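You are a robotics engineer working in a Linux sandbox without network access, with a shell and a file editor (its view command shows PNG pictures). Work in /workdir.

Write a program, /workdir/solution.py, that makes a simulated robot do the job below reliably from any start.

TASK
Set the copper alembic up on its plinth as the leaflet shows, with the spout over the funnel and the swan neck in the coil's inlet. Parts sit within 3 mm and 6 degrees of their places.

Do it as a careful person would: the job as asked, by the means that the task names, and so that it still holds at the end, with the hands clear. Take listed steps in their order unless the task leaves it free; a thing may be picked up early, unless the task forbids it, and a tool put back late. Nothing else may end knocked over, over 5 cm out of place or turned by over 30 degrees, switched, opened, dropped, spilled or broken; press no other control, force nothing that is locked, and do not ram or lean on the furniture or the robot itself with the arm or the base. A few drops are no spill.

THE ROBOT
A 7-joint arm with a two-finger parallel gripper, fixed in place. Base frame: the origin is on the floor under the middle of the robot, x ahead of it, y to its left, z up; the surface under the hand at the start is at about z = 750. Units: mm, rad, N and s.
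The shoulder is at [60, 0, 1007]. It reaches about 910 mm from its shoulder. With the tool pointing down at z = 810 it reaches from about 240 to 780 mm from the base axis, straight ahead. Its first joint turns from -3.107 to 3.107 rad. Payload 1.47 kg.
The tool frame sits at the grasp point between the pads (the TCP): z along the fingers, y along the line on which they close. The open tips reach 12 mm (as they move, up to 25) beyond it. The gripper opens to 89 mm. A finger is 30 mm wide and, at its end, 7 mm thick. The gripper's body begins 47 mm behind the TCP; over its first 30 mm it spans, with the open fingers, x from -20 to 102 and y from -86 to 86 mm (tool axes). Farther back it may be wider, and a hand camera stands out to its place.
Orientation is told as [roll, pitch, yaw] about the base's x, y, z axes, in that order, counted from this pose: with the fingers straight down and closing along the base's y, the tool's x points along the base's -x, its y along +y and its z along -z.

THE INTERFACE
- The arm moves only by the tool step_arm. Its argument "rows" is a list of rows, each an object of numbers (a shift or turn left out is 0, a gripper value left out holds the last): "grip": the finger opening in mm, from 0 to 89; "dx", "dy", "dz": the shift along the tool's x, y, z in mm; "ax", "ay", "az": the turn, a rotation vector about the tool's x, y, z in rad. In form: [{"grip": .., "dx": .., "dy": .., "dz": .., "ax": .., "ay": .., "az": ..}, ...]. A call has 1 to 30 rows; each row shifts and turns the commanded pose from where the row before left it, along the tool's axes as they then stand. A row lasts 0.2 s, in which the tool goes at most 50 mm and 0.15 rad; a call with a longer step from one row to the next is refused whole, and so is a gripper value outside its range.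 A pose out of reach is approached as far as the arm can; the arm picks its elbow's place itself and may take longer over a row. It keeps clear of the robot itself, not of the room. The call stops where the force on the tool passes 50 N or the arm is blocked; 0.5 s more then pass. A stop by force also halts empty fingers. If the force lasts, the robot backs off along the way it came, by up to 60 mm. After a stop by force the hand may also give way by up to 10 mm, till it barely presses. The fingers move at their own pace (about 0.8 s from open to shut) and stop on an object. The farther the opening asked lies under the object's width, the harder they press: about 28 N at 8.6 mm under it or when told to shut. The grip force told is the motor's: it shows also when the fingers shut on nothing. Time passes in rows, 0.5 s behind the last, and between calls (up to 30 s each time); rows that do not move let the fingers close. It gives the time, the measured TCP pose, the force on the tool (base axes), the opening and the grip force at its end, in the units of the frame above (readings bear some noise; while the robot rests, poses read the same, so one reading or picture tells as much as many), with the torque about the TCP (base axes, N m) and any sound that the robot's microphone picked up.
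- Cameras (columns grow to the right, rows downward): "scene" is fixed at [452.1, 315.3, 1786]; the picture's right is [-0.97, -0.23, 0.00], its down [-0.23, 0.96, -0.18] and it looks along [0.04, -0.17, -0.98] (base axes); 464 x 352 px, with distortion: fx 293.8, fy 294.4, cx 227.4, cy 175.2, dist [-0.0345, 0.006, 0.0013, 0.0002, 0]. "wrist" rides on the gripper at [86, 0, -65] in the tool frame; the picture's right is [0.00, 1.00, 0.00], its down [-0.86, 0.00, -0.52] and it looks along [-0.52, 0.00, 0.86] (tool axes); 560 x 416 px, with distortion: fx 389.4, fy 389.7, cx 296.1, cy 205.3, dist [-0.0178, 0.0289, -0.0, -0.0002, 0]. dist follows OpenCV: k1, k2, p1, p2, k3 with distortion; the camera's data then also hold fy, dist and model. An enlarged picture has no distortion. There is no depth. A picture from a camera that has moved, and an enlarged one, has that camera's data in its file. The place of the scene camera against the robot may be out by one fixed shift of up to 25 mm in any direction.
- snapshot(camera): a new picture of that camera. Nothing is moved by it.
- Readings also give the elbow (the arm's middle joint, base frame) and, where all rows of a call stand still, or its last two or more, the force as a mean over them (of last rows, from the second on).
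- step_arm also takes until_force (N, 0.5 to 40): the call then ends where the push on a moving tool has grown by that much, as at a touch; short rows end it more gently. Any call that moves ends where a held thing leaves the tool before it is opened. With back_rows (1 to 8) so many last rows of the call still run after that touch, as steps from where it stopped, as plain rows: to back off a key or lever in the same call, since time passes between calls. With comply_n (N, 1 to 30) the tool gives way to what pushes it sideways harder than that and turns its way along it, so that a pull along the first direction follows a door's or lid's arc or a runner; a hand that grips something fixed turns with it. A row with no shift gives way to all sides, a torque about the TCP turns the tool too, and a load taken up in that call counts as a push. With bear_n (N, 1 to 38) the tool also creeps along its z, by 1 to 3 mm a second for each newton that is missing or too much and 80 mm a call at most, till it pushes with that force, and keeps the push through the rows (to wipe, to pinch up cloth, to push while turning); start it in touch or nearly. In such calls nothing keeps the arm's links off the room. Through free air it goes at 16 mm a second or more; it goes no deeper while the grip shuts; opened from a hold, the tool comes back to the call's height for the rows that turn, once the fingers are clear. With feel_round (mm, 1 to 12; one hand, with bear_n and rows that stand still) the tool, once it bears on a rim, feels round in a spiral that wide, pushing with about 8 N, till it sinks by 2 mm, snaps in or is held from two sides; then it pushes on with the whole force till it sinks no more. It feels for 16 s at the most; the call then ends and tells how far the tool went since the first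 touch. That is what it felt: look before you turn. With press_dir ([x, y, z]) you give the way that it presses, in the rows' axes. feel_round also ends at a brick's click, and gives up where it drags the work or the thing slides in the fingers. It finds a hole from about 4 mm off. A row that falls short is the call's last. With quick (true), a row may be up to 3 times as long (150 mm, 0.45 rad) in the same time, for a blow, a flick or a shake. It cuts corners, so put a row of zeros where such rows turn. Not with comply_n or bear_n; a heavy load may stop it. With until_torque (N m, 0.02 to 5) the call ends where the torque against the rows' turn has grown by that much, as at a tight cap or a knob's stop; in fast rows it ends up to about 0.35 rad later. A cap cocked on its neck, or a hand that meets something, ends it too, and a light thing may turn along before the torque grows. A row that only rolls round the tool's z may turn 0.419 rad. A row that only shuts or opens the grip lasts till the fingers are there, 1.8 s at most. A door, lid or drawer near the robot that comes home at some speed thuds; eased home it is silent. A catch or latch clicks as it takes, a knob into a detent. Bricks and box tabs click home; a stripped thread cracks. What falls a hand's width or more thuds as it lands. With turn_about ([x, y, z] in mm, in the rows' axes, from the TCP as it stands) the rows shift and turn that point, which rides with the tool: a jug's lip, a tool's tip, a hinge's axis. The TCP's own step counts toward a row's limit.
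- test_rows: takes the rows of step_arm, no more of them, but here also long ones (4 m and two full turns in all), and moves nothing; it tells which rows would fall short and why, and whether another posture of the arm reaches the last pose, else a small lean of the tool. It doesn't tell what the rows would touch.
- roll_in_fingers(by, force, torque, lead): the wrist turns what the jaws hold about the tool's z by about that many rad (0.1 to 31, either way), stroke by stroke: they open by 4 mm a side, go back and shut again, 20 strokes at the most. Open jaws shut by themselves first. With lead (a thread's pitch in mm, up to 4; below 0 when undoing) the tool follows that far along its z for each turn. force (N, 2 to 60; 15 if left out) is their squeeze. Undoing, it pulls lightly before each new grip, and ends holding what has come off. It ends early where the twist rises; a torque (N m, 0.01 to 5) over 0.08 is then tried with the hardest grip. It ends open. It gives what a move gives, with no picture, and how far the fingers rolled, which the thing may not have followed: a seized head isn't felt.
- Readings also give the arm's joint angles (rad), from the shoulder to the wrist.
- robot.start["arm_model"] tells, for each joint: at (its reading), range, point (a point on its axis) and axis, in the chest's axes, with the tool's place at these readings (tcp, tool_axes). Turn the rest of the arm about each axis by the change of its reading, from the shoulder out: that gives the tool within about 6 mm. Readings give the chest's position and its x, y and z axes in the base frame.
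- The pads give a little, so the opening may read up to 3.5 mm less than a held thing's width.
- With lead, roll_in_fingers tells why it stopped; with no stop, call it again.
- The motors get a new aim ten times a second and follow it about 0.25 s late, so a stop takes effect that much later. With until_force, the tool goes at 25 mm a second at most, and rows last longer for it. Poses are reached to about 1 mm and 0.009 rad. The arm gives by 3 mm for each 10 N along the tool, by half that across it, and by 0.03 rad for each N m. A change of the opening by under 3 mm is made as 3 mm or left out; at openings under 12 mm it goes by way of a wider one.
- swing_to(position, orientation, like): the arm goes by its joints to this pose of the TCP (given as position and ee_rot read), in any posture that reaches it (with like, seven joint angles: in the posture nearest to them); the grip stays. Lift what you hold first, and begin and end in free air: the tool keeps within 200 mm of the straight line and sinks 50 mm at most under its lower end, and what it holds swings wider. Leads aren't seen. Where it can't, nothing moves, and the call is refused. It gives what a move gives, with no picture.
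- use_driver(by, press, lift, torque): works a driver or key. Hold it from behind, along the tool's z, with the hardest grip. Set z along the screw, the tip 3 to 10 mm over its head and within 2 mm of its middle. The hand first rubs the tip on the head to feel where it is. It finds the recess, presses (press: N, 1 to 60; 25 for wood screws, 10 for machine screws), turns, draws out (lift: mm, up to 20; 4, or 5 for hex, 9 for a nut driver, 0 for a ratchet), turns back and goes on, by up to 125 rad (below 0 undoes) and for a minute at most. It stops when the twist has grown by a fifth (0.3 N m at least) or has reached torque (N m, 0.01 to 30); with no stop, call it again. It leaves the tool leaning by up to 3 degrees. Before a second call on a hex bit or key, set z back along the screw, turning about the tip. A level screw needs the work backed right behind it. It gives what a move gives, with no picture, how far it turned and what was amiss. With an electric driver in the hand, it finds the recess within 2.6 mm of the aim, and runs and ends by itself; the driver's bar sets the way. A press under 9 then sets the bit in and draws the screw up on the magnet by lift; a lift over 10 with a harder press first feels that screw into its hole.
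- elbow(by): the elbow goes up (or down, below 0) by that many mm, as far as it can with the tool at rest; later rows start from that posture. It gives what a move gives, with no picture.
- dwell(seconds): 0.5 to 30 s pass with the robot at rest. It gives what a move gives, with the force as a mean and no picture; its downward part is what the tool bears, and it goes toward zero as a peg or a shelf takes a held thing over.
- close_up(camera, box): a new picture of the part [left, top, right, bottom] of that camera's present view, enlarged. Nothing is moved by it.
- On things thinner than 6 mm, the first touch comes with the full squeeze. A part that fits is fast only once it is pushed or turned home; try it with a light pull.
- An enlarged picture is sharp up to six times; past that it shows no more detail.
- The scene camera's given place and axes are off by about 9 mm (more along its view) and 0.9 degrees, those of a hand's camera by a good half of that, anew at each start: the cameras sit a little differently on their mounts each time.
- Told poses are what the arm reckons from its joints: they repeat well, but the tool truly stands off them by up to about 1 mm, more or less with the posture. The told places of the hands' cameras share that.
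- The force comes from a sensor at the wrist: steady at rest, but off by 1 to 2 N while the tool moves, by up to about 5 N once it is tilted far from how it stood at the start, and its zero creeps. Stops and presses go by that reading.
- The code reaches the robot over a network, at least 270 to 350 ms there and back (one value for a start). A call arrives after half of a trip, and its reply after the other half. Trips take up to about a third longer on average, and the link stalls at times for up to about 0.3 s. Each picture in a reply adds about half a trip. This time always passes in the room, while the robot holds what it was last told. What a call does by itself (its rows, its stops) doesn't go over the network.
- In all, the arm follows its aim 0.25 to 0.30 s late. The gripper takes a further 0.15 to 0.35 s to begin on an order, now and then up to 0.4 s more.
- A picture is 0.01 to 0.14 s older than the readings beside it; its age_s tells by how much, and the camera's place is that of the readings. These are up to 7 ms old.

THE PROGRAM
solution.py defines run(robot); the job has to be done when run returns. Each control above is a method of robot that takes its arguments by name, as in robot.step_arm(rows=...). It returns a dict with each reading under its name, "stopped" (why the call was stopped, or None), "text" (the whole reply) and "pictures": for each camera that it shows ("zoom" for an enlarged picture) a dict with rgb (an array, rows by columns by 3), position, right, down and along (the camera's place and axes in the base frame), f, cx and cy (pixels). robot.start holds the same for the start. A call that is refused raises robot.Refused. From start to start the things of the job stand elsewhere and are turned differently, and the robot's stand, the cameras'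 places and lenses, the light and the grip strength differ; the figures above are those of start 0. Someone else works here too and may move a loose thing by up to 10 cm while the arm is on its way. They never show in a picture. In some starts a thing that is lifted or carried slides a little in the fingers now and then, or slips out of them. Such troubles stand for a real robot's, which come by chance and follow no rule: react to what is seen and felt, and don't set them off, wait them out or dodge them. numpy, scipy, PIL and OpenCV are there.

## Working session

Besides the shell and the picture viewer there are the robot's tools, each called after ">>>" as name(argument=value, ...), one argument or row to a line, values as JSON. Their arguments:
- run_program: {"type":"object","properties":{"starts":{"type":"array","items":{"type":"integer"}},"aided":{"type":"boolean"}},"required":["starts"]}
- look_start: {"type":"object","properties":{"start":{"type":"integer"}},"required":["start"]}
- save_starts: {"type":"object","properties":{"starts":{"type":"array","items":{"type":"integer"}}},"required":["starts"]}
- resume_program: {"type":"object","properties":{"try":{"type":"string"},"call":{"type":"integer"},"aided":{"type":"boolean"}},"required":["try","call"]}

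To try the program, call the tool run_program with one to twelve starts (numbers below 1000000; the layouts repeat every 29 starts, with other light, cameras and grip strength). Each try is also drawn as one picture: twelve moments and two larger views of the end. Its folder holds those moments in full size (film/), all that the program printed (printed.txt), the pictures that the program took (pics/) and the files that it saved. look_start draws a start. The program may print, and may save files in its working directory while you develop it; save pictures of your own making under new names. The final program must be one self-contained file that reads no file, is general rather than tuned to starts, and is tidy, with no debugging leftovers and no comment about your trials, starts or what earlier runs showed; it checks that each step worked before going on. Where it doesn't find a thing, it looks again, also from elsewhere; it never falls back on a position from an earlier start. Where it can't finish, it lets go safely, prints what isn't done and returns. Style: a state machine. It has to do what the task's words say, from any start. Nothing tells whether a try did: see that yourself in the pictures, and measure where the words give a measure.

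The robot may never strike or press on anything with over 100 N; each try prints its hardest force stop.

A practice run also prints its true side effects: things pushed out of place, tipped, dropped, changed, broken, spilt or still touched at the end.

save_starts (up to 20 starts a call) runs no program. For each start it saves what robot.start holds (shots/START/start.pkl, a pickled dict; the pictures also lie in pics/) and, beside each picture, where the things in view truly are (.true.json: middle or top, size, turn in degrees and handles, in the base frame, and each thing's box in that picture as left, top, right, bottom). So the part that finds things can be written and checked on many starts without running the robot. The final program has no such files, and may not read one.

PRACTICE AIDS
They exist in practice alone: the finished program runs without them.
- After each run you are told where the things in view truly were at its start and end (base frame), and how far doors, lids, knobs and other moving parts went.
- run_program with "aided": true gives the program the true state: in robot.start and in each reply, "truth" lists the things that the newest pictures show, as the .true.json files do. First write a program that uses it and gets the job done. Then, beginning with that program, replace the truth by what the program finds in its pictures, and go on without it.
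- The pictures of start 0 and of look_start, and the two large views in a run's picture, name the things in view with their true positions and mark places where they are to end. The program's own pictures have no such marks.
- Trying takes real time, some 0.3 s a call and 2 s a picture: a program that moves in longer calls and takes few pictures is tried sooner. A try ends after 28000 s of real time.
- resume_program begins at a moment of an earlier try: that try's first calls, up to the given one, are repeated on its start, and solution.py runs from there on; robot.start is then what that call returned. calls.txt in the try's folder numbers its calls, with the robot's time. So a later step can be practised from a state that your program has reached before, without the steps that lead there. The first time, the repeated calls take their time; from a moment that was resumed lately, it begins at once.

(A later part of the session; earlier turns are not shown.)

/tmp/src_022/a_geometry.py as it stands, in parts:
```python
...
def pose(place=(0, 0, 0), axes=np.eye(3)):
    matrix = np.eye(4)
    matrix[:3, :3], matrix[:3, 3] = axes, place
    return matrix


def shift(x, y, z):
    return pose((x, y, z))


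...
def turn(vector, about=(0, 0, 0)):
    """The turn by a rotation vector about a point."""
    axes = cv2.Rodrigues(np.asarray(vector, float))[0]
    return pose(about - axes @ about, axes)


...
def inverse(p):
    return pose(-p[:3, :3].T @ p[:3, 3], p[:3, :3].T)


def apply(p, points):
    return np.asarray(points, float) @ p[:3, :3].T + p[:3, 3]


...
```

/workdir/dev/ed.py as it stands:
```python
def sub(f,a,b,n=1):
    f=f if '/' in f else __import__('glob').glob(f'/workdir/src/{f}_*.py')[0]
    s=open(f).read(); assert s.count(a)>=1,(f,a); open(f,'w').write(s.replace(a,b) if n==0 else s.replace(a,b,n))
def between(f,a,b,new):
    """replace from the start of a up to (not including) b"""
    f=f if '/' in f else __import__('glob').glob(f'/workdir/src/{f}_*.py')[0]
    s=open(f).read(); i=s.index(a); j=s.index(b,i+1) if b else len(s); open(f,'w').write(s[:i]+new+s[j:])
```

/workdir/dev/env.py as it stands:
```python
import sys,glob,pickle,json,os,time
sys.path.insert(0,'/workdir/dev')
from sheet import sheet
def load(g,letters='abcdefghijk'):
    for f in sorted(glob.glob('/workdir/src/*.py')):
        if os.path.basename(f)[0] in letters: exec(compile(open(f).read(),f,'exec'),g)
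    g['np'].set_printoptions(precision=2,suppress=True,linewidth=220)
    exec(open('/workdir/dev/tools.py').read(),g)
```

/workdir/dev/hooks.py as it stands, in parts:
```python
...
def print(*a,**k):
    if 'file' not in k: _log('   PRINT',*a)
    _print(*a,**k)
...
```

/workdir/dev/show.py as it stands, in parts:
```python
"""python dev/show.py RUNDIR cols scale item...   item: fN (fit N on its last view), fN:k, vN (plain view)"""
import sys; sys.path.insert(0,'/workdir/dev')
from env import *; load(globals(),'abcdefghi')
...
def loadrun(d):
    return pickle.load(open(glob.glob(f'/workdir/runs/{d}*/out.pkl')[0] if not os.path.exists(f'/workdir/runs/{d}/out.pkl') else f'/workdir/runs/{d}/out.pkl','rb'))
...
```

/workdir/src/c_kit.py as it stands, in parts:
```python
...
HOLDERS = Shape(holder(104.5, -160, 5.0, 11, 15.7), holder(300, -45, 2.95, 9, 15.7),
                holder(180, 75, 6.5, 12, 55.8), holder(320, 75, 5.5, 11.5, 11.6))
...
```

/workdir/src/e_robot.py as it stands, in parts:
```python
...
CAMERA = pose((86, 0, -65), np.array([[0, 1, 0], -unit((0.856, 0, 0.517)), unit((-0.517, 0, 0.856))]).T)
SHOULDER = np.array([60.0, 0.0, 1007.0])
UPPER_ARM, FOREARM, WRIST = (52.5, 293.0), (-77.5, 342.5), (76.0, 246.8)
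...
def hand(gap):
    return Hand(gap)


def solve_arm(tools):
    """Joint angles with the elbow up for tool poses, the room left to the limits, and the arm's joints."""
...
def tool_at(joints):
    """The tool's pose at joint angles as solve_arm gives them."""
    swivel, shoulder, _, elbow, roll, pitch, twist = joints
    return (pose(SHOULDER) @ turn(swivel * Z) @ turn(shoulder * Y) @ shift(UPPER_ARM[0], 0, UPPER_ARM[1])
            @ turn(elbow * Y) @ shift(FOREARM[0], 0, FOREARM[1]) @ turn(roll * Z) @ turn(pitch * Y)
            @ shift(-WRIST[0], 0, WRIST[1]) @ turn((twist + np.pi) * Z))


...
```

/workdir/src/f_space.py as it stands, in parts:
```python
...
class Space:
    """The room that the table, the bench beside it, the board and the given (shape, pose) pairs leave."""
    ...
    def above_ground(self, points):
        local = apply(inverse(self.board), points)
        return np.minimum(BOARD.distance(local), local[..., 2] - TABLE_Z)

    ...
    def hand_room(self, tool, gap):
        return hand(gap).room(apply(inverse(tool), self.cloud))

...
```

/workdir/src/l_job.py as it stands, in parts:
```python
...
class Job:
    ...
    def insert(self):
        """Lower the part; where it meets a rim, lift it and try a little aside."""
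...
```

```bash
cd /workdir; L=runs/027_start1023/log.txt; awk '$1<722' $L | grep "mount\|group\|plan cost\|GRASP\|STOP\|swing\|touched=True\|SOUND\|grip" | cut -c1-165 | head -150
```

```text
  43.8 #28    swing 2.1s move 0.17 dq[-0.28  0.    0.28  0.   -0.   -0.    0.  ] e[ 0.46 -1.01 -0.86] None
  46.2 #31    mount [-0.38 -2.25 -4.59] plinth [604.04   0.5  772.17] missing [] {'thermometer': np.float64(17.439048854316134)}
  83.9 #35    plan cost 4.6 w40 lean 10>10 src[762.4  171.47 748.91] tilt 0 dst[604.04  90.5  772.29] tcp[-1.85  6.91 36.28]
  83.9 #35 GRASP burner
  96.9 #41    grip 0 gap 39.2 force 28.0 f[ 0.1 -0.1  0.4] dz -0.1 q[ 0.23  1.01  0.01  1.08 -0.01  0.87 -0.02]
 103.6 #45    fit5 group 1 v[19] sup 0.76 n  704 d[-0.75  0.07 -0.86] r-0.00 sd[0.07 0.12 0.22]
 106.4 #47    fit7 group 1 v[19, 20] sup 0.75 n 1286 d[-0.03  0.07 -0.2 ] r0.01 sd[0.06 0.09 0.15]
 114.6 #52    feel touched=True left[0.03 0.34 3.99] df[ 0.1 -0.2  0.9] 
 116.5 #54    grip 52.0 gap 52.4 force 0.0 f[0.1 0.1 0.1] dz 0.0 q[ 0.62  0.54 -0.46  1.86  0.08  0.83  1.73]
 119.0 #56    fit9 group 1 v[22] sup 0.64 n 1134 d[ 0.13 -0.07  0.16] r0.01 sd[0.06 0.11 0.19]
 130.4 #62    plan cost 3.5 w58 lean 10>10 src[485.32 272.35 758.28] tilt 0 dst[603.38  90.57 771.39] tcp[ 0.    2.12 58.05]
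 130.4 #62 GRASP stove ring
 142.5 #68    grip 0 gap 58.0 force 27.4 f[-0.1  0.4  0.2] dz -0.2 q[ 0.56  0.43  0.02  1.9  -0.05  0.98 -0.2 ]
 148.4 #72    fit20 group 2 v[27] sup 0.68 n 1403 d[-0.29 -0.33  0.22] r0.11 sd[0.09 0.06 0.17]
 151.9 #74    fit22 group 2 v[27, 28] sup 0.65 n 2186 d[-0.19  0.02 -0.18] r0.03 sd[0.08 0.05 0.14]
 158.4 #77    feel touched=True left[-0.2  -0.34  3.68] df[-0.3 -0.1  0.8] 
 160.4 #79    grip 70.0 gap 70.0 force 0.1 f[-0.1  0.3  0.1] dz 0.0 q[ 0.32  0.55 -0.2   1.67  0.15  1.09  0.05]
 162.8 #81    fit24 group 2 v[30] sup 0.51 n 1501 d[-0.06 -0.16 -0.16] r-0.01 sd[0.1  0.07 0.16]
 171.3 #86    plan cost 3.6 w49 lean 10>10 src[701.46 292.54 758.26] tilt 0 dst[602.85  90.04 818.26] tcp[ 1.46 -2.52 77.52]
 171.3 #86 GRASP boiler
 182.4 #92    grip 0 gap 48.7 force 27.2 f[-1.   0.9  0.4] dz 0.5 q[ 0.41  0.81  0.02  1.28  0.01  0.88 -0.11]
 188.1 #96    fit32 group 3 v[35] sup 0.58 n  900 d[ 1.46  0.31 -0.01] r-0.07 sd[0.09 0.09 0.4 ]
 190.9 #98    fit35 group 3 v[35, 36] sup 0.59 n 1626 d[-0.06 -0.05  0.22] r-0.03 sd[0.06 0.07 0.31]
 196.4 #100    feel touched=True left[ 0.16 -0.32  3.82] df[-0.2  0.4  1.2] 
 198.3 #102    grip 61.0 gap 60.8 force 0.2 f[-0.4  0.2  0. ] dz 0.1 q[ 0.02  0.27  0.1   1.95  0.15  0.83 -1.03]
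 200.7 #104    fit38 group 3 v[38] sup 0.22 n 2406 d[0.06 0.27 0.33] r0.05 sd[0.09 0.1  0.24]
 211.1 #110    plan cost 3.4 w49 lean 0>0 src[613.36 301.66 758.76] tilt 0 dst[604.31  90.5  877.79] tcp[ 0.   -0.   50.77]
 211.1 #110 GRASP column
 221.9 #116    grip 0 gap 48.4 force 27.7 f[ 0.   0.  -0.3] dz 0.2 q[ 0.5   0.71 -0.01  1.48  0.01  0.95 -0.03]
 227.6 #120    fit45 group 4 v[43] sup 0.54 n 1766 d[-0.93 -0.29 -0.39] r0.04 sd[0.08 0.08 0.17]
 230.4 #122    fit48 group 4 v[43, 44] sup 0.58 n 3442 d[-0.2  -0.02 -0.02] r0.13 sd[0.06 0.06 0.12]
 237.1 #125    feel touched=True left[ 0.37 -0.16  3.94] df[0.2 0.4 0.6] 
 239.0 #127    grip 61.0 gap 60.5 force 0.0 f[-0.5  0.4 -0.1] dz 0.0 q[ 0.27  0.31 -0.12  1.76  0.04  1.08 -0.13]
 241.6 #129    fit51 group 4 v[46] sup 0.53 n 1971 d[-0.17 -0.06 -0.25] r-0.00 sd[0.08 0.08 0.17]
 250.2 #134    plan cost 4.7 w12 lean 17>30 src[370.96 -67.88 754.46] tilt 14 dst[603.02  90.11 887.12] tcp[ 0.41  1.53 72.24]
 250.2 #134 GRASP sieve
 264.5 #140    grip 0 gap 11.5 force 27.3 f[-0.6  0.4 -0.1] dz -0.2 q[-0.23 -0.08 -0.03  2.55  0.07  0.97 -0.07]
 273.6 #144    fit62 group 5 v[51] sup 0.68 n  886 d[ 0.77 -0.38  0.37] r-0.08 sd[0.1  0.26 0.3 ]
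 276.4 #146    fit65 group 5 v[51, 52] sup 0.70 n 1824 d[-0.06  0.12  0.33] r-0.03 sd[0.07 0.18 0.22]
 290.7 #151    feel touched=True left[0.37 0.01 3.46] df[0.  0.1 0.4] 
 292.6 #153    grip 24.0 gap 23.5 force 0.0 f[-0.3  0.4 -0.5] dz 0.0 q[ 0.16  0.54  0.27  1.36 -0.54  1.61 -0.82]
 295.0 #155    fit68 group 5 v[54] sup 0.73 n 1171 d[-0.    0.2   0.18] r-0.03 sd[0.08 0.22 0.2 ]
 306.3 #162    plan cost 4.0 w57 lean 0>0 src[602.1  195.92 758.08] tilt 0 dst[603.73  90.01 919.01] tcp[11.   -0.   37.43]
 306.3 #162 GRASP helmet
 321.4 #170    grip 0 gap 57.7 force 27.5 f[-0.3  0.3 -0.2] dz 0.5 q[ 0.3   0.56  0.03  1.79 -0.04  0.8  -1.22]
 329.5 #174    fit75 group 6 v[59] sup 0.63 n 2163 d[-0.41  0.2  -0.59] r0.07 sd[0.08 0.07 0.17]
 332.8 #176    fit78 group 6 v[59, 60] sup 0.64 n 4029 d[-0.03 -0.01 -0.01] r0.03 sd[0.05 0.05 0.12]
 339.6 #179    feel touched=True left[0.   0.28 2.77] df[ 0.1 -0.2  0.8] 
 341.5 #181    grip 69.0 gap 69.2 force 0.0 f[-0.3  0.1 -0.2] dz 0.0 q[ 0.28  0.25 -0.13  1.76  0.04  1.15 -0.13]
 343.9 #183    fit81 group 6 v[62] sup 0.49 n 2321 d[-0.08  0.13 -0.12] r-0.07 sd[0.08 0.08 0.18]
 354.8 #190    plan cost 3.7 w50 lean 0>0 src[ 578.46 -239.87  758.46] tilt 0 dst[603.54 -49.48 771.11] tcp[ 0.   -0.   95.62]
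 354.8 #190 GRASP pedestal
 365.5 #196    grip 0 gap 49.6 force 27.1 f[-0.5  0.1  0. ] dz 0.4 q[-0.46  0.46  0.03  1.76 -0.01  0.92  0.1 ]
 370.2 #200    fit89 group 7 v[67] sup 0.58 n 2032 d[-0.06 -0.06  0.29] r-0.13 sd[0.06 0.06 0.11]
 373.1 #202    fit91 group 7 v[67, 68] sup 0.59 n 3894 d[-0.02 -0.1   0.13] r-0.00 sd[0.05 0.04 0.08]
 379.4 #205    feel touched=True left[0.02 0.73 3.78] df[0.  0.1 1.3] 
 381.4 #207    grip 62.0 gap 61.9 force 0.2 f[-0.4  0.2 -0.1] dz 0.0 q[-0.26  0.37  0.18  1.87 -0.08  0.92 -0.04]
 383.8 #209    fit93 group 7 v[70] sup 0.52 n 2342 d[ 0.1  -0.21 -0.08] r0.08 sd[0.07 0.05 0.11]
 386.4 #210    swing 2.6s move 0.48 dq[-0.18 -0.01  0.18  0.    0.02 -0.01 -0.01] e[-0.27 -0.38  0.05] None
 393.7 #215    plan cost 3.9 w32 lean 10>10 src[461.42  33.41 758.13] tilt 0 dst[ 603.66 -107.85  771.36] tcp[-0.7  -2.6  43.31]
 393.7 #215 GRASP phial
 404.8 #221    grip 0 gap 31.1 force 28.4 f[-0.7 -0.1  0.3] dz 0.3 q[ 0.07  0.16 -0.01  2.35  0.08  0.8   0.26]
 414.1 #225    fit102 group 8 v[75] sup 0.70 n  635 d[-0.47  0.98  0.18] r-0.06 sd[0.08 0.15 0.23]
 417.1 #227    fit104 group 8 v[75, 76] sup 0.69 n 1186 d[ 0.05  0.13 -0.11] r-0.05 sd[0.06 0.11 0.17]
 426.3 #233    feel touched=True left[-0.05  0.17  3.7 ] df[ 0.  -0.2  0.5] 
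 428.2 #235    grip 44.0 gap 44.0 force 0.1 f[-0.5  0.3  0. ] dz 0.0 q[-0.11  0.53 -0.15  1.77  0.28  0.96  0.89]
 430.6 #237    fit106 group 8 v[78] sup 0.53 n 1403 d[ 0.24 -0.08  0.36] r0.02 sd[0.07 0.12 0.14]
 443.7 #244    plan cost 3.9 w32 lean 10>10 src[445.56 179.47 758.36] tilt 0 dst[ 603.5  -106.87  811.79] tcp[-1.35  2.34 45.32]
 443.7 #244 GRASP funnel
 454.8 #250    grip 0 gap 30.5 force 28.6 f[-0.2  0.2  0.2] dz 0.2 q[ 0.44  0.24  0.    2.23 -0.02  0.84 -0.07]
 465.4 #254    fit118 group 9 v[83] sup 0.66 n 2048 d[ 0.08 -0.23  0.27] r-0.01 sd[0.06 0.09 0.13]
 468.4 #256    fit121 group 9 v[83, 84] sup 0.66 n 3874 d[-0.   -0.08 -0.09] r-0.01 sd[0.04 0.06 0.09]
 479.4 #262    feel touched=True left[-0.16 -0.5   3.13] df[0.2 0.1 0.4] 
 481.3 #264    grip 44.0 gap 44.5 force 0.1 f[-0.2  0.2  0.1] dz -0.1 q[-0.01  0.5  -0.28  1.69  0.29  1.11  0.63]
 483.7 #266    fit124 group 9 v[86] sup 0.61 n 2138 d[0.06 0.03 0.17] r0.02 sd[0.06 0.09 0.13]
 487.6 #267    swing 3.9s move 1.72 dq[ 0.16  0.   -0.17 -0.    0.02 -0.   -0.02] e[-0.26 -0.15  0.05] None
 493.0 #271    plan cost 3.5 w56 lean 0>0 src[ 450.58 -357.68  758.61] tilt 0 dst[603.64 -49.2  853.22] tcp[-0.   -0.   63.61]
 493.0 #271 GRASP bucket
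 503.9 #277    grip 0 gap 55.2 force 28.1 f[-0.3  0.4  0.3] dz 0.5 q[-0.74  0.38 -0.    1.99  0.01  0.77  1.5 ]
 512.3 #281    fit131 group 10 v[91] sup 0.57 n 2493 d[ 0.17 -0.53 -0.43] r0.07 sd[0.06 0.05 0.13]
 515.3 #283    fit134 group 10 v[91, 92] sup 0.58 n 4953 d[-0.02 -0.05 -0.14] r-0.01 sd[0.04 0.03 0.09]
 520.6 #285    feel touched=True left[-0.08 -0.24  4.02] df[-0.2 -0.1  1.2] 
 522.5 #287    grip 68.0 gap 67.5 force 0.1 f[-0.3  0.2  0.2] dz 0.0 q[-0.53  0.33  0.5   1.81 -0.18  1.05 -0.24]
 525.0 #289    fit137 group 10 v[94] sup 0.50 n 2654 d[ 0.15  0.05 -0.08] r0.07 sd[0.06 0.05 0.12]
 532.8 #294    fit139 group 10 v[95, 96] sup 0.33 n 5047 d[-0.01  0.35  0.74] r0.01 sd[0.05 0.06 0.11]
 547.2 #300    plan cost 4.2 w16 lean 17>30 src[383.88  96.94 756.91] tilt 19 dst[603.93 -49.4  861.3 ] tcp[-0.03  0.01 88.95]
 547.2 #300 GRASP coil
 561.0 #306    grip 0 gap 15.7 force 28.2 f[-0.2  0.3 -0.1] dz 0.1 q[ 0.37 -0.15  0.07  2.57 -0.22  0.96  0.05]
 571.9 #310    fit153 group 11 v[102] sup 0.58 n 1347 d[-0.18  1.01 -0.32] r-0.15 sd[0.11 0.18 0.18]
 575.7 #312    fit156 group 11 v[102, 103] sup 0.57 n 2740 d[-0.21 -0.1   0.03] r-0.04 sd[0.08 0.13 0.13]
 596.1 #319    feel touched=True left[ 0.77 -0.49  3.32] df[-0.2 -0.1  0.6] 
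 598.3 #321    grip 28.0 gap 27.7 force 0.0 f[-0.5 -0.1  0.1] dz -0.1 q[ 0.01  0.23 -0.31  1.88  0.67  1.09  1.34]
 600.7 #323    fit159 group 11 v[105] sup 0.63 n 1972 d[ 0.17 -0.37  0.49] r0.03 sd[0.08 0.17 0.14]
 610.9 #327    swing 3.7s move 1.94 dq[ 0.18  0.   -0.18  0.    0.01  0.   -0.01] e[-0.01 -0.12 -0.23] None
 610.9 #328    fit161 group 11 v[106, 107] sup 0.55 n 4703 d[ 0.19 -0.53 -0.38] r0.15 sd[0.04 0.04 0.08]
 615.5 #329    swing 4.6s move 2.12 dq[ 0.23  0.   -0.23  0.   -0.02 -0.    0.01] e[-0.25 -0.   -0.33] None
 623.4 #334    plan cost 4.7 w7.6 lean 15>15 src[ 678.92 -178.99  758.17] tilt 1 dst[603.56  90.53 923.31] tcp[76.05 -5.62 95.15]
 623.4 #334 GRASP swan neck
 633.4 #340    grip 0 gap 8.1 force 28.2 f[-0.2 -0.1  0.1] dz -0.1 q[-0.44  0.63  0.01  1.55  0.23  0.76  1.04]
 640.1 #344    fit180 group 12 v[113] sup 0.50 n 2143 d[-0.05 -0.06 -0.13] r-0.11 sd[0.07 0.13 0.26]
 643.1 #346    fit188 group 12 v[113, 114] sup 0.50 n 4346 d[0.14 0.06 0.18] r-0.02 sd[0.05 0.09 0.18]
 654.2 #352    grip 19.6 gap 19.6 force 0.0 f[-0.2 -0.2  0.2] dz -1.1 q[-0.08  0.03  0.09  1.95  0.06  0.93  1.61]
 656.7 #354    fit192 group 12 v[116] sup 0.46 n 2393 d[ 0.09  0.45 -0.22] r-0.02 sd[0.08 0.12 0.26]
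 667.3 #359    fit194 group 12 v[117, 118] sup 0.41 n 5975 d[ 0.29 -0.65 -0.11] r0.08 sd[0.06 0.04 0.12]
 675.4 #363    plan cost 17.4 w28 lean 41>41 src[ 696.98 -251.16  764.28] tilt 89 dst[ 458.49 -187.47  763.93] tcp[-0.   26.05 23.5 ]
 675.4 #363 GRASP thermometer
 689.5 #370    grip 0 gap 28.0 force 28.2 f[-0.7 -0.1  0.5] dz 0.3 q[-0.53  0.84  0.06  1.48  0.97  0.71 -1.82]
 707.3 #378    feel touched=True left[0.17 0.06 3.13] df[ 0.  -0.1  0.6] 
 709.2 #380    grip 40.0 gap 39.5 force 0.1 f[ 0.   0.1 -0.4] dz 0.0 q[ 0.95  0.72 -1.16  2.41 -0.16  0.46  1.79]
 721.8 #387    plan cost 10.3 w28 lean 20>70 src[ 453.06 -179.8   764.  ] tilt 90 dst[ 559.35 -299.57  760.79] tcp[-0.   27.04 29.14]
 721.8 #387 GRASP thermometer
```

```bash
cd /workdir; L=runs/027_start1023/log.txt; awk '$1>666 && $1<722' $L | cut -c1-175; sed -n 364,388p runs/027_start1023/calls.txt | cut -c1-220; python dev/show.py 027_start1023 3 1 v119 v121 v122 v123 v124 v126
```

```text
 667.3 #359    fit194 group 12 v[117, 118] sup 0.41 n 5975 d[ 0.29 -0.65 -0.11] r0.08 sd[0.06 0.04 0.12]
 667.3 #359    fit195 <genexpr>       swan neck   v[117, 118] sup 0.61 n  737 d[-0.73  0.55 -0.52] r[0.01 1.84 0.01]
 667.3 #359    fit196 check_others    thermometer v[117] sup 0.40 n  208 d[ 0.22 -0.25  0.08] r[-0.79  0.62  1.69]
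 667.3 #359    seen 
 667.3 #359 INSPECT thermometer
 675.4 #363    fit197 <genexpr>       thermometer v[119, 120] sup 0.60 n  350 d[-0.42  0.06  1.07] r[-0.59  0.44 -1.73]
 675.4 #363    fit198 faced           thermometer v[119, 120] sup 0.57 n  351 d[-0.04 -0.01  0.06] r[-0.16  0.21 -0.15]
 675.4 #363    fit199 faced           thermometer v[119, 120] sup 0.48 n  512 d[-0.03 -0.03  0.23] r[ 0.86  0.3  -0.07]
 675.4 #363    ticks v119 0.2 cos -0.90
 675.4 #363    ticks v119 0.1 cos 0.89
 675.4 #363    plan cost 17.4 w28 lean 41>41 src[ 696.98 -251.16  764.28] tilt 89 dst[ 458.49 -187.47  763.93] tcp[-0.   26.05 23.5 ]
 675.4 #363    seen 
 675.4 #363 GRASP thermometer
 683.7 #367    fit200 grasp           thermometer v[121] sup 0.75 n  139 d[ 0.27 -0.06 -0.02] r[-0.  0. -0.]
 685.6 #368    feel touched=False left[ 0.03 -0.09 -0.36] df[ 0.   0.  -0.1] 
 688.0 #369    feel touched=False left[ 0.01  0.5  -0.1 ] df[-0.3 -0.2  0. ] 
 689.5 #370    grip 0 gap 28.0 force 28.2 f[-0.7 -0.1  0.5] dz 0.3 q[-0.53  0.84  0.06  1.48  0.97  0.71 -1.82]
 691.3 #372    fit201 look_at_load    thermometer v[122] sup 0.54 n  121 d[-0.12  0.08  0.18] r[-0.41 -0.44  0.01]
 691.3 #372    fit202 <genexpr>       thermometer v[122] sup 0.37 n  124 d[-0.04  0.02  0.12] r[ 0.28 -0.39 -0.6 ]
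 691.3 #372    fit203 <genexpr>       thermometer v[122] sup 0.41 n  122 d[-0.04  0.01  0.12] r[ 0.4  -0.36 -0.71]
 691.3 #372    fit204 <genexpr>       thermometer v[122] sup 0.42 n  120 d[-0.04  0.02  0.13] r[-0.27 -0.35  0.28]
 691.3 #372    fit205 <genexpr>       thermometer v[122] sup 0.41 n  119 d[-0.01  0.02  0.12] r[-0.43 -0.41  0.49]
 691.3 #372    fit206 <genexpr>       thermometer v[122] sup 0.54 n  119 d[ 0.06 -0.01  0.  ] r[-0.19 -0.37 -0.11]
 691.3 #372    fit207 <genexpr>       thermometer v[122] sup 0.52 n  125 d[ 1.23  0.02 -0.7 ] r[-0.15 -1.12 -0.03]
 691.3 #372    fit208 <genexpr>       thermometer v[122] sup 0.50 n  118 d[-1.84  0.03  1.61] r[-0.18 -0.41  0.08]
 691.3 #372    fit209 <genexpr>       thermometer v[122] sup 0.47 n  105 d[ 0.87 -0.02 -1.06] r[-0.11  0.61 -0.17]
 691.3 #372 CARRY thermometer
 700.4 #373 INSERT thermometer
 700.4 #374    fit210 look_at_load    thermometer v[123] sup 0.66 n  120 d[-0.16 -0.    0.15] r[ 0.25 -0.49 -0.31]
 700.4 #374    fit211 <genexpr>       thermometer v[123] sup 0.53 n  121 d[-0.07 -0.02  0.15] r[ 1.01 -0.34 -1.28]
 700.4 #374    fit212 <genexpr>       thermometer v[123] sup 0.60 n  118 d[-0.09  0.01  0.17] r[-0.16 -0.27  0.3 ]
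 700.4 #374    fit213 <genexpr>       thermometer v[123] sup 0.61 n  118 d[-0.08  0.03  0.17] r[-1.12 -0.29  1.52]
 700.4 #374    fit214 <genexpr>       thermometer v[123] sup 0.57 n  117 d[-0.07  0.    0.15] r[-0.48 -0.32  0.69]
 703.2 #376    fit215 look_at_load    thermometer v[124] sup 0.54 n  118 d[-0.    0.01  0.05] r[-0.51 -0.03  0.42]
 703.2 #376    fit216 <genexpr>       thermometer v[124] sup 0.43 n  119 d[-0.02  0.    0.04] r[-0.04 -0.04 -0.03]
 703.2 #376    fit217 <genexpr>       thermometer v[124] sup 0.49 n  120 d[-0.02 -0.    0.04] r[ 0.14 -0.04 -0.1 ]
 703.2 #376    fit218 <genexpr>       thermometer v[124] sup 0.51 n  118 d[-0.02  0.01  0.04] r[-0.81 -0.04  1.  ]
 703.2 #376    fit219 <genexpr>       thermometer v[124] sup 0.46 n  117 d[-0.01  0.    0.02] r[-0.09 -0.05  0.1 ]
 703.2 #376    fit220 <genexpr>       thermometer v[124] sup 0.53 n  122 d[-0.55 -0.11  0.84] r[-0.32 -1.19  0.87]
 703.2 #376    fit221 <genexpr>       thermometer v[124] sup 0.49 n  118 d[-1.63 -0.04  1.45] r[-0.49 -0.43  0.91]
 703.2 #376    fit222 <genexpr>       thermometer v[124] sup 0.52 n  124 d[ 1.19 -0.1  -0.57] r[-0.28 -1.16  0.44]
 703.2 #376    fit223 <genexpr>       thermometer v[124] sup 0.40 n  129 d[-0.07 -0.13  1.3 ] r[-0.33 -3.67  0.92]
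 707.3 #378    feel touched=True left[0.17 0.06 3.13] df[ 0.  -0.1  0.6] 
 707.3 #379    fit224 look_at_load    thermometer v[125] sup 0.68 n  121 d[-0.01  0.    0.03] r[ 0.19 -0.03 -0.51]
 707.3 #379 RELEASE thermometer
 709.2 #380    grip 40.0 gap 39.5 force 0.1 f[ 0.   0.1 -0.4] dz 0.0 q[ 0.95  0.72 -1.16  2.41 -0.16  0.46  1.79]
 711.6 #381 CHECK thermometer
 711.6 #382    fit225 check           thermometer v[126] sup 0.68 n  139 d[-0.3  -0.14 -0.02] r[0.   0.01 1.36]
 711.6 #382    placed off[ 277.33 -146.43 -225.42] misfit[334.63 248.47 115.09] 
 711.6 #382 INSPECT thermometer
 721.8 #387    fit226 <genexpr>       thermometer v[127, 128] sup 0.59 n  350 d[-6.19  7.38 -0.21] r[-0.29 -0.14 -3.25]
 721.8 #387    fit227 faced           thermometer v[127, 128] sup 0.57 n  352 d[-0.01  0.06 -0.02] r[ 0.09 -0.02 -0.12]
 721.8 #387    fit228 faced           thermometer v[127, 128] sup 0.46 n  514 d[0.03 0.01 0.17] r[ 0.13  1.49 -0.21]
 721.8 #387    ticks v128 0.1 cos -0.89
 721.8 #387    ticks v128 0.1 cos 0.89
 721.8 #387    plan cost 10.3 w28 lean 20>70 src[ 453.06 -179.8   764.  ] tilt 90 dst[ 559.35 -299.57  760.79] tcp[-0.   27.04 29.14]
 721.8 #387    seen 
 721.8 #387 GRASP thermometer
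364 678.4 s step_arm
365 682.5 s swing_to
366 683.7 s swing_to
367 684.0 s snapshot
368 685.6 s step_arm
369 688.0 s step_arm
370 689.5 s step_arm
371 691.3 s step_arm
372 691.6 s snapshot
373 700.4 s step_arm
374 700.7 s snapshot
375 703.2 s step_arm
376 703.5 s snapshot
377 705.4 s step_arm
378 707.3 s step_arm
379 707.6 s snapshot
380 709.2 s step_arm
381 711.6 s step_arm
382 711.9 s snapshot
383 716.4 s swing_to
384 718.0 s step_arm
385 718.3 s snapshot
386 721.8 s swing_to
387 722.0 s snapshot
388 724.5 s step_arm
```

View /workdir/view/a.png

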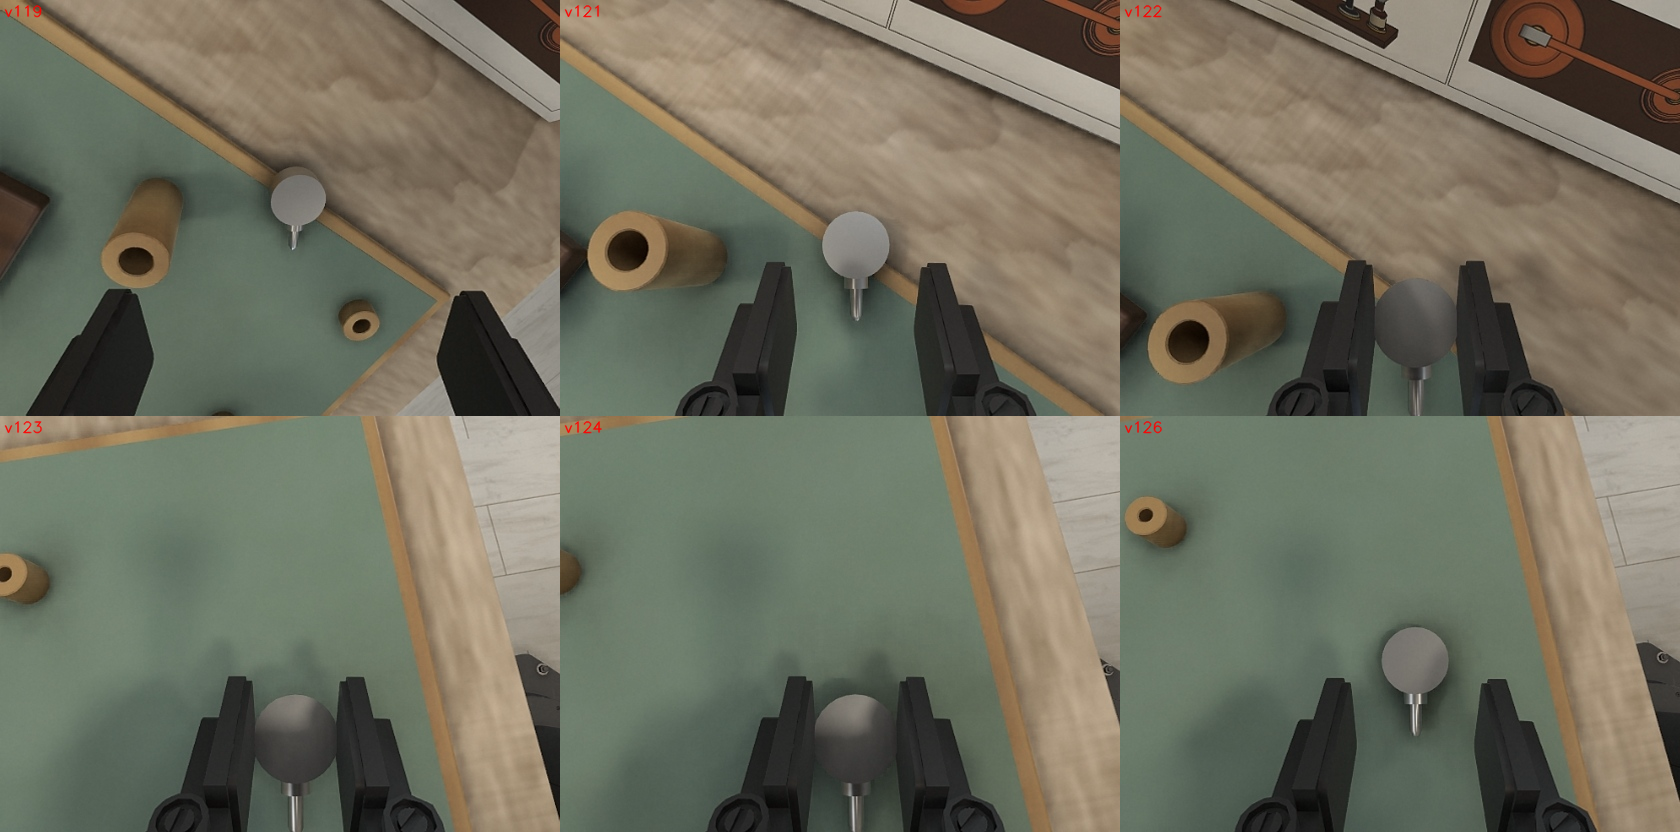

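```bash
cd /workdir; python - <<'EOF'
import sys; sys.path.insert(0,'/workdir/dev')
from ed import *
sub('e','''    """The tool's pose at joint angles as solve_arm gives them."""
    swivel, shoulder, _, elbow, roll, pitch, twist = joints
    return (pose(SHOULDER) @ turn(swivel * Z) @ turn(shoulder * Y) @ shift(UPPER_ARM[0], 0, UPPER_ARM[1])
''','''    """The tool's pose at joint angles."""
    swivel, shoulder, swerve, elbow, roll, pitch, twist = joints
    return (pose(SHOULDER) @ turn(swivel * Z) @ turn(shoulder * Y) @ turn(swerve * Z) @ shift(UPPER_ARM[0], 0, UPPER_ARM[1])
''')
EOF
cat > /tmp/sw.py <<'EOF'
import sys; sys.path.insert(0,'/workdir/dev')
from show import *
O=loadrun('027_start1023');b,p,l,pl=O['scene']
tool=lambda n:O['views'][n][3]@inverse(CAMERA)
q=np.array([0.95,0.72,-1.16,2.41,-0.16,0.46,1.79])
print(tool_at(q),tool(125),solve_arm(tool(125))[0],solve_arm(tool(126))[0],solve_arm(tool(127))[0],tool(127))
sp=Space(b,[(HOLDERS,b)])
for j in np.linspace(q,solve_arm(tool(127))[0][0],12):
    t=tool_at(j);print(t[:3,3],round(sp.above_ground(apply(t,hand(40).corners)).min()),round(sp.hand_room(t,40)))
print(tool_at(np.array([1.253,-0.651,-0.642,2.066,-0.374,1.62,-2.443]))[:3,3])
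EOF
python /tmp/sw.py; grep -h "   grip" runs/02[67]*/log.txt | sed 's/.*q\[//; s/\]//' | awk '{a=$3<0?-$3:$3; b=int(a*5); h[b]++} END{for(k in h) print k/5, h[k]}' | sort -n
```

```text
[[  -0.14   -0.98   -0.12  451.42]
 [  -0.74    0.19   -0.65 -211.82]
 [   0.66   -0.     -0.75  789.37]
 [   0.      0.      0.      1.  ]] [[  -0.14   -0.98   -0.11  454.98]
 [  -0.74    0.18   -0.65 -209.61]
 [   0.66   -0.01   -0.75  790.85]
 [   0.      0.      0.      1.  ]] [[-0.22  0.3   0.    2.32 -1.08  0.84  2.42]] [[-0.14  0.22  0.    2.33 -0.98  0.92  2.36]] [[-0.46 -0.09  0.    2.51  0.02  0.52 -1.04]] [[   0.83    0.52    0.18  449.94]
 [   0.54   -0.84   -0.08 -190.4 ]
 [   0.11    0.16   -0.98  869.91]
 [   0.      0.      0.      1.  ]]
[ 451.42 -211.82  789.37] 4 35
[ 434.12 -207.03  764.18] -17 11
[ 422.22 -198.32  746.93] -37 0
[ 415.9  -187.91  737.56] -46 0
[ 414.74 -177.8   735.78] -46 0
[ 417.76 -169.63  741.06] -38 0
[ 423.66 -164.53  752.67] -25 0
[ 431.   -163.09  769.71] -6 5
[ 438.36 -165.43  791.12] 7 21
[ 444.53 -171.2   815.77] 31 35
[ 448.58 -179.79  842.43] 57 40
[ 449.94 -190.4   869.91] 82 40
[ 381.01   97.47 1107.65]
0 453
0.2 54
0.4 25
0.6 8
0.8 3
1 1
```

```bash
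cd /workdir; L=runs/027_start1023/log.txt; awk '$1>925' $L | grep -v "genexpr\|look_at_load\|group\|feel\|faced" | cut -c1-175 | head -110
```

```text
1015.6 #601 RELEASE thermometer
1017.5 #602    grip 40.0 gap 39.5 force 0.0 f[-0.7 -0.3  0.3] dz -0.1 q[-1.28  1.14  0.52  1.28  0.62  1.43 -2.25]
1019.9 #603 CHECK thermometer
1019.9 #604    fit453 check           thermometer v[192] sup 0.00 n  162 d[0.03 0.03 0.01] r[ 0.    0.   -0.01]
1019.9 #604    placed off[ 391.26  -44.39 -228.89] misfit[393.42 229.38 120.15] 
1019.9 #604 INSPECT thermometer
1029.9 #610    found [193, 194] [('thermometer', 0.64, array([ 544.73, -325.12,  764.86]), '')]
1029.9 #610    seen 
1029.9 #610 INSPECT thermometer
1038.4 #614    ticks v196 12.3 cos 0.89
1038.4 #614    ticks v196 15.6 cos -0.90
1038.4 #614    plan cost 10.1 w28 lean 18>70 src[ 552.47 -303.4   763.34] tilt 88 dst[ 559.35 -299.57  760.79] tcp[  0.   -27.04  29.14]
1038.4 #614    seen 
1038.4 #614 GRASP thermometer
1043.1 #617    fit459 grasp           thermometer v[197] sup 0.58 n  236 d[0.28 0.   0.19] r[ 0.22 -0.06  0.47]
1048.8 #620    grip 0 gap 28.0 force 27.5 f[ 0.  -0.4  0. ] dz 0.1 q[-0.72  0.68  0.02  1.59  0.34  1.02  1.  ]
1050.7 #622 CARRY thermometer
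1058.0 #623 INSERT thermometer
1159.7 #707 RELEASE thermometer
1161.6 #708    grip 40.0 gap 39.5 force 0.2 f[-0.7 -0.6  0.1] dz 0.0 q[-1.42  1.23  0.73  1.28  0.42  1.37 -2.16]
1164.0 #709 CHECK thermometer
1164.0 #710    fit548 check           thermometer v[222] sup 0.01 n  222 d[0.17 0.06 0.02] r[ 0.    0.   -0.02]
1164.0 #710    placed off[ 390.89  -44.71 -229.12] misfit[393.39 229.61  59.9 ] 
1164.0 #710 INSPECT thermometer
1174.0 #716    found [223, 224] [('thermometer', 0.63, array([ 545.63, -324.86,  762.83]), '')]
1174.0 #716    seen 
1174.0 #716 INSPECT thermometer
1182.6 #720    ticks v226 0.2 cos -0.90
1182.6 #720    ticks v226 0.2 cos 0.89
1182.6 #720    plan cost 10.4 w28 lean 29>60 src[ 545.99 -301.71  763.42] tilt 89 dst[ 559.35 -299.57  760.79] tcp[-0.   26.95 33.86]
1182.6 #720    seen 
1182.6 #720 GRASP thermometer
1187.2 #723    fit554 grasp           thermometer v[227] sup 0.46 n  170 d[-0.42  0.33  0.41] r[ 0.28  0.04 -0.02]
1193.1 #726    grip 0 gap 28.0 force 28.3 f[ 0.  -0.7  0.3] dz -0.1 q[-0.74  0.88 -0.01  1.26  0.4   1.36  0.68]
1195.0 #728 CARRY thermometer
1201.8 #729 INSERT thermometer
1215.0 #739 RELEASE thermometer
1217.1 #740    grip 40.0 gap 39.5 force 0.0 f[-0.1 -0.7  0.1] dz 0.0 q[-1.33  1.07  0.62  1.37  0.46  1.29 -2.16]
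1219.5 #741 CHECK thermometer
1219.5 #742    fit573 check           thermometer v[232] sup 0.08 n  156 d[-0.45 -0.14 -0.04] r[ 0.   -0.01 -0.09]
1219.5 #742    placed off[ 389.66  -44.84 -229.18] misfit[391.76 229.67 120.06] 
1219.5 #742 INSPECT thermometer
1229.0 #748    found [233, 234] [('thermometer', 0.68, array([ 587.72, -280.89,  763.69]), '')]
1229.0 #748    seen 
1229.0 #748 INSPECT thermometer
1237.5 #752    ticks v235 0.1 cos -0.90
1237.5 #752    ticks v235 0.1 cos 0.89
1237.5 #752    plan cost 10.1 w28 lean 19>70 src[ 565.58 -287.94  764.16] tilt 89 dst[ 559.35 -299.57  760.79] tcp[ 0.   27.04 29.14]
1237.5 #752    seen 
1237.5 #752 GRASP thermometer
1242.9 #755    fit579 grasp           thermometer v[237] sup 0.68 n  182 d[ 0.05  0.1  -0.  ] r[-0.04  0.08 -0.1 ]
1248.7 #758    grip 0 gap 28.0 force 27.9 f[ 0.5 -0.3 -0.5] dz -0.1 q[-0.41  0.87  0.01  1.25 -0.24  1.3  -0.61]
1250.5 #760 CARRY thermometer
1256.3 #761 INSERT thermometer
1275.3 #776 RELEASE thermometer
1277.5 #777    grip 40.0 gap 39.5 force 0.1 f[-0.2 -0.8 -0.2] dz 0.0 q[-1.27  1.12  0.5   1.28  0.64  1.44 -2.25]
1279.9 #778 CHECK thermometer
1279.9 #779    fit609 check           thermometer v[244] sup 0.03 n  163 d[-0.13 -0.08 -0.02] r[ 0.   -0.    0.02]
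1279.9 #779    placed off[ 389.24  -46.43 -228.76] misfit[391.68 229.25 120.13] 
1279.9 #779 INSPECT thermometer
1289.8 #785    found [245, 246] [('thermometer', 0.6, array([ 552.56, -314.19,  765.25]), '')]
1289.8 #785    ticks v246 10.8 cos 0.94
1289.8 #785    ticks v246 13.8 cos -0.94
1289.8 #785    plan cost 10.6 w28 lean 8>80 src[ 545.05 -292.16  763.62] tilt 88 dst[ 559.35 -299.57  760.79] tcp[ -0.   -22.49  46.13]
1289.8 #785    seen 
1289.8 #785 GRASP thermometer
1295.4 #788    fit614 grasp           thermometer v[247] sup 0.49 n  243 d[-0.39 -0.31  0.12] r[ 0.34  0.13 -0.15]
1301.4 #791    grip 0 gap 27.2 force 28.0 f[ 0.6 -0.6 -0.6] dz 0.0 q[-0.61  0.74 -0.01  1.48  0.12  1.04  0.56]
1303.2 #793 CARRY thermometer
1311.1 #794 INSERT thermometer
1324.5 #804 RELEASE thermometer
1326.4 #805    grip 40.0 gap 40.0 force 0.1 f[-0.2 -0.5  0.3] dz 0.1 q[-1.41  1.27  0.71  1.23  0.54  1.49 -2.16]
1328.8 #806 CHECK thermometer
1328.8 #807    fit637 check           thermometer v[252] sup 0.03 n  225 d[0.12 0.04 0.01] r[ 0.    0.   -0.01]
1328.8 #807    placed off[ 389.2   -48.41 -228.41] misfit[392.12 228.9   60.  ] 
1328.8 #807 INSPECT thermometer
1338.9 #813    found [253, 254] [('thermometer', 0.65, array([ 532.94, -325.14,  763.29]), '')]
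1338.9 #813    seen 
1338.9 #813 INSPECT thermometer
1347.4 #817    ticks v256 0.1 cos -0.89
1347.4 #817    ticks v256 0.1 cos 0.89
1347.4 #817    plan cost 16.2 w28 lean 9>9 src[ 512.05 -314.97  763.53] tilt 88 dst[ 434.33 -199.36  763.75] tcp[-3.27 26.31 25.34]
1347.4 #817    seen 
1347.4 #817 GRASP thermometer
1356.9 #820    fit643 grasp           thermometer v[257] sup 0.57 n  188 d[ 0.17 -0.13  0.11] r[ 0.08  0.15 -0.15]
1362.8 #823    grip 0 gap 28.0 force 28.3 f[ 0.7 -0.8 -0.1] dz 0.4 q[-0.57  0.65 -0.    1.63 -0.12  0.98 -0.55]
1364.7 #825 CARRY thermometer
1367.3 #826 INSERT thermometer
1377.3 #835 RELEASE thermometer
1379.1 #836    grip 40.0 gap 39.5 force 0.0 f[ 0.4 -0.6 -0.5] dz 0.0 q[-0.49  0.29  0.03  2.21 -0.11  0.75 -0.44]
1381.6 #837 CHECK thermometer
1381.6 #838    fit660 check           thermometer v[262] sup 0.61 n  188 d[0.02 0.19 0.01] r[-0.01 -0.   -0.21]
1381.6 #838    placed off[ 288.84 -170.21 -225.23] misfit[334.38 248.19 161.06] 
1381.6 #838 INSPECT thermometer
1389.2 #843    ticks v264 0.2 cos -0.89
1389.2 #843    ticks v264 0.1 cos 0.89
1389.2 #843    plan cost 10.1 w28 lean 21>70 src[ 434.36 -198.07  764.63] tilt 91 dst[ 559.35 -299.57  760.79] tcp[-0.   27.04 29.14]
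1389.2 #843    seen 
1389.2 #843 GRASP thermometer
1394.0 #846    fit664 grasp           thermometer v[265] sup 0.63 n  182 d[-0.24 -0.01  0.06] r[-0.07 -0.12  0.14]
1400.0 #849    grip 0 gap 28.0 force 28.4 f[ 0.6 -0.7 -0.2] dz 0.3 q[-0.48  0.46 -0.01  1.93  0.    1.11 -0.  ]
1401.9 #851 CARRY thermometer
1407.8 #852 INSERT thermometer
1444.2 #881 RELEASE thermometer
1446.1 #882    grip 40.0 gap 39.5 force 0.1 f[-0.5 -0.7  0. ] dz 0.5 q[-1.23  1.1   0.44  1.28  0.68  1.45 -2.27]
1448.5 #883 CHECK thermometer
1448.5 #884    fit701 check           thermometer v[274] sup 0.02 n  161 d[0.01 0.04 0.01] r[-0.    0.    0.07]
1448.5 #884    placed off[ 390.58  -44.48 -228.67] misfit[392.8  229.17 119.88] 
1448.5 #884 INSPECT thermometer
1458.5 #890    found [275, 276] [('thermometer', 0.64, array([ 581.29, -282.49,  765.86]), '')]
```

```bash
cd /workdir; L=runs/027_start1027/log.txt; grep -n "GRASP sieve" $L; awk '$1>370' $L | grep -v "genexpr" | cut -c1-175 | head -32; python dev/show.py 027_start1027 3 1 v-1 v-2 v-3 v-4 v-5 v-6;  tail -22 runs/027_start1023/log.txt | grep -v genexpr | cut -c1-175
```

```text
206: 375.1 #195 GRASP sieve
position: [447.5, 49.9, 831.4]
ee_rot: [0.003, -0.174, 3.14]
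ft_force: [0.1, 0.2, 0.2]
torque: [-0.03, 0.0, 0.0]
finger_gap: 28.7
gripper_force: 0.0
joint angles: [0.173, 0.079, -0.054, 2.347, 0.028, 0.888, 0.101]
elbow: [133.9, 10.1, 1295.0]
joints allow a turn about the tool's z of: [2.967, -3.142]
chest position: [-0.0, -0.0, 1007.0]
chest axes: [[1.0, 0.0, 0.0], [0.0, 1.0, 0.0], 
position: [589.3, 163.8, 920.5]
ee_rot: [-0.003, -0.004, -2.752]
ft_force: [0.4, 0.4, 0.6]
torque: [-0.04, 0.06, 0.0]
finger_gap: 27.2
gripper_force: 2.3
joint angles: [0.325, 0.323, -0.028, 1.761, 0.014, 1.061, -0.099]
elbow: [196.2, 44.0, 1268.0]
joints allow a turn about the tool's z of: [3.316, -3.142]
chest position: [-0.0, 0.1, 1007.0]
chest axes: [[1.0, 0.0, 0.0], [0.0, 1.0, -
 375.1 #195    plan cost 4.7 w12 lean 20>20 src[760.   179.89 749.13] tilt 0 dst[601.68  89.61 887.61] tcp[-2.37  1.37 72.14]
 375.1 #195    seen 
 375.1 #195 GRASP sieve
 383.6 #198    fit79 grasp           sieve       v[68] sup 0.75 n  305 d[ 0.27  0.16 -0.1 ] r[ 0.2  -0.25  0.  ]
 385.7 #199    feel touched=False left[0.21 0.23 0.05] df[-0.2  0.1  0.5] 
 388.3 #200    feel touched=False left[-0.28  0.6   0.31] df[ 0.  -0.2 -0.3] 
 389.8 #201    grip 0 gap 11.6 force 28.1 f[ 0.4 -0.3  0. ] dz 0.0 q[ 0.19  0.89 -0.01  1.22  0.37  0.83  2.06]
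 391.8 #203    fit80 look_at_load    sieve       v[69] sup 0.70 n  273 d[ 0.66 -0.4  -0.42] r[-0.19 -0.2  -0.09]
 391.8 #203 CARRY sieve
 396.5 #204    STOP time_s: 396.5
1601.7 #969    fit738 faced           thermometer v[299, 300, 301] sup 0.51 n  562 d[-0.04  0.01 -0.01] r[-0.18  0.07  0.17]
1601.7 #969    fit739 faced           thermometer v[299, 300, 301] sup 0.43 n  636 d[0.13 0.15 0.01] r[ 0.6  -0.24  0.27]
1601.7 #969    ticks v301 0.3 cos -0.78
1601.7 #969    ticks v301 0.2 cos 0.79
1601.7 #969    plan cost 4.2 w28 lean 4>0 src[ 599.8  -265.33  741.08] tilt 4 dst[604.04  90.25 990.04] tcp[-0.   -0.   53.07]
1601.7 #969    seen 
1601.7 #969 GRASP thermometer
1605.8 #972    fit740 grasp           thermometer v[302] sup 0.46 n  174 d[ 0.2  -0.22  0.  ] r[-0.03  0.03  0.11]
1607.7 #973    feel touched=False left[-0.71  0.39 -0.19] df[-0.1 -0.1 -0.3] 
1610.2 #974    feel touched=False left[-0.18 -0.14 -0.35] df[0.2 0.1 0.1] 
1611.6 #975    grip 0 gap 31.9 force 28.1 f[ 0.6 -1.  -0.1] dz 0.5 q[-0.48  0.69  0.01  1.57  0.03  0.94 -1.35]
1611.6 #975    !! Setback('the thermometer is not in the fingers')
1611.6 #975    PRINT grasp: the thermometer is not in the fingers
1611.6 #975 RECOVER thermometer
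1612.8 #976    grip 44.0 gap 44.0 force 0.1 f[ 0.5 -0.9 -0.5] dz -0.1 q[-0.48  0.69  0.01  1.57  0.03  0.94 -1.35]
1615.5 #977    feel touched=False left[-0.26 -0.1   0.73] df[-0.1 -0.1 -0.2] 
1619.1 #978    feel touched=False left[-0.16 -0.1   0.08] df[ 0.   0.  -0.1] 
1619.1 #978 INSPECT thermometer
1619.1 #978    seen 
1619.1 #978 GIVE_UP thermometer
1619.1 #978    PRINT Not on its seat: thermometer
1619.1 #978 END cpu 155 rss 277
```

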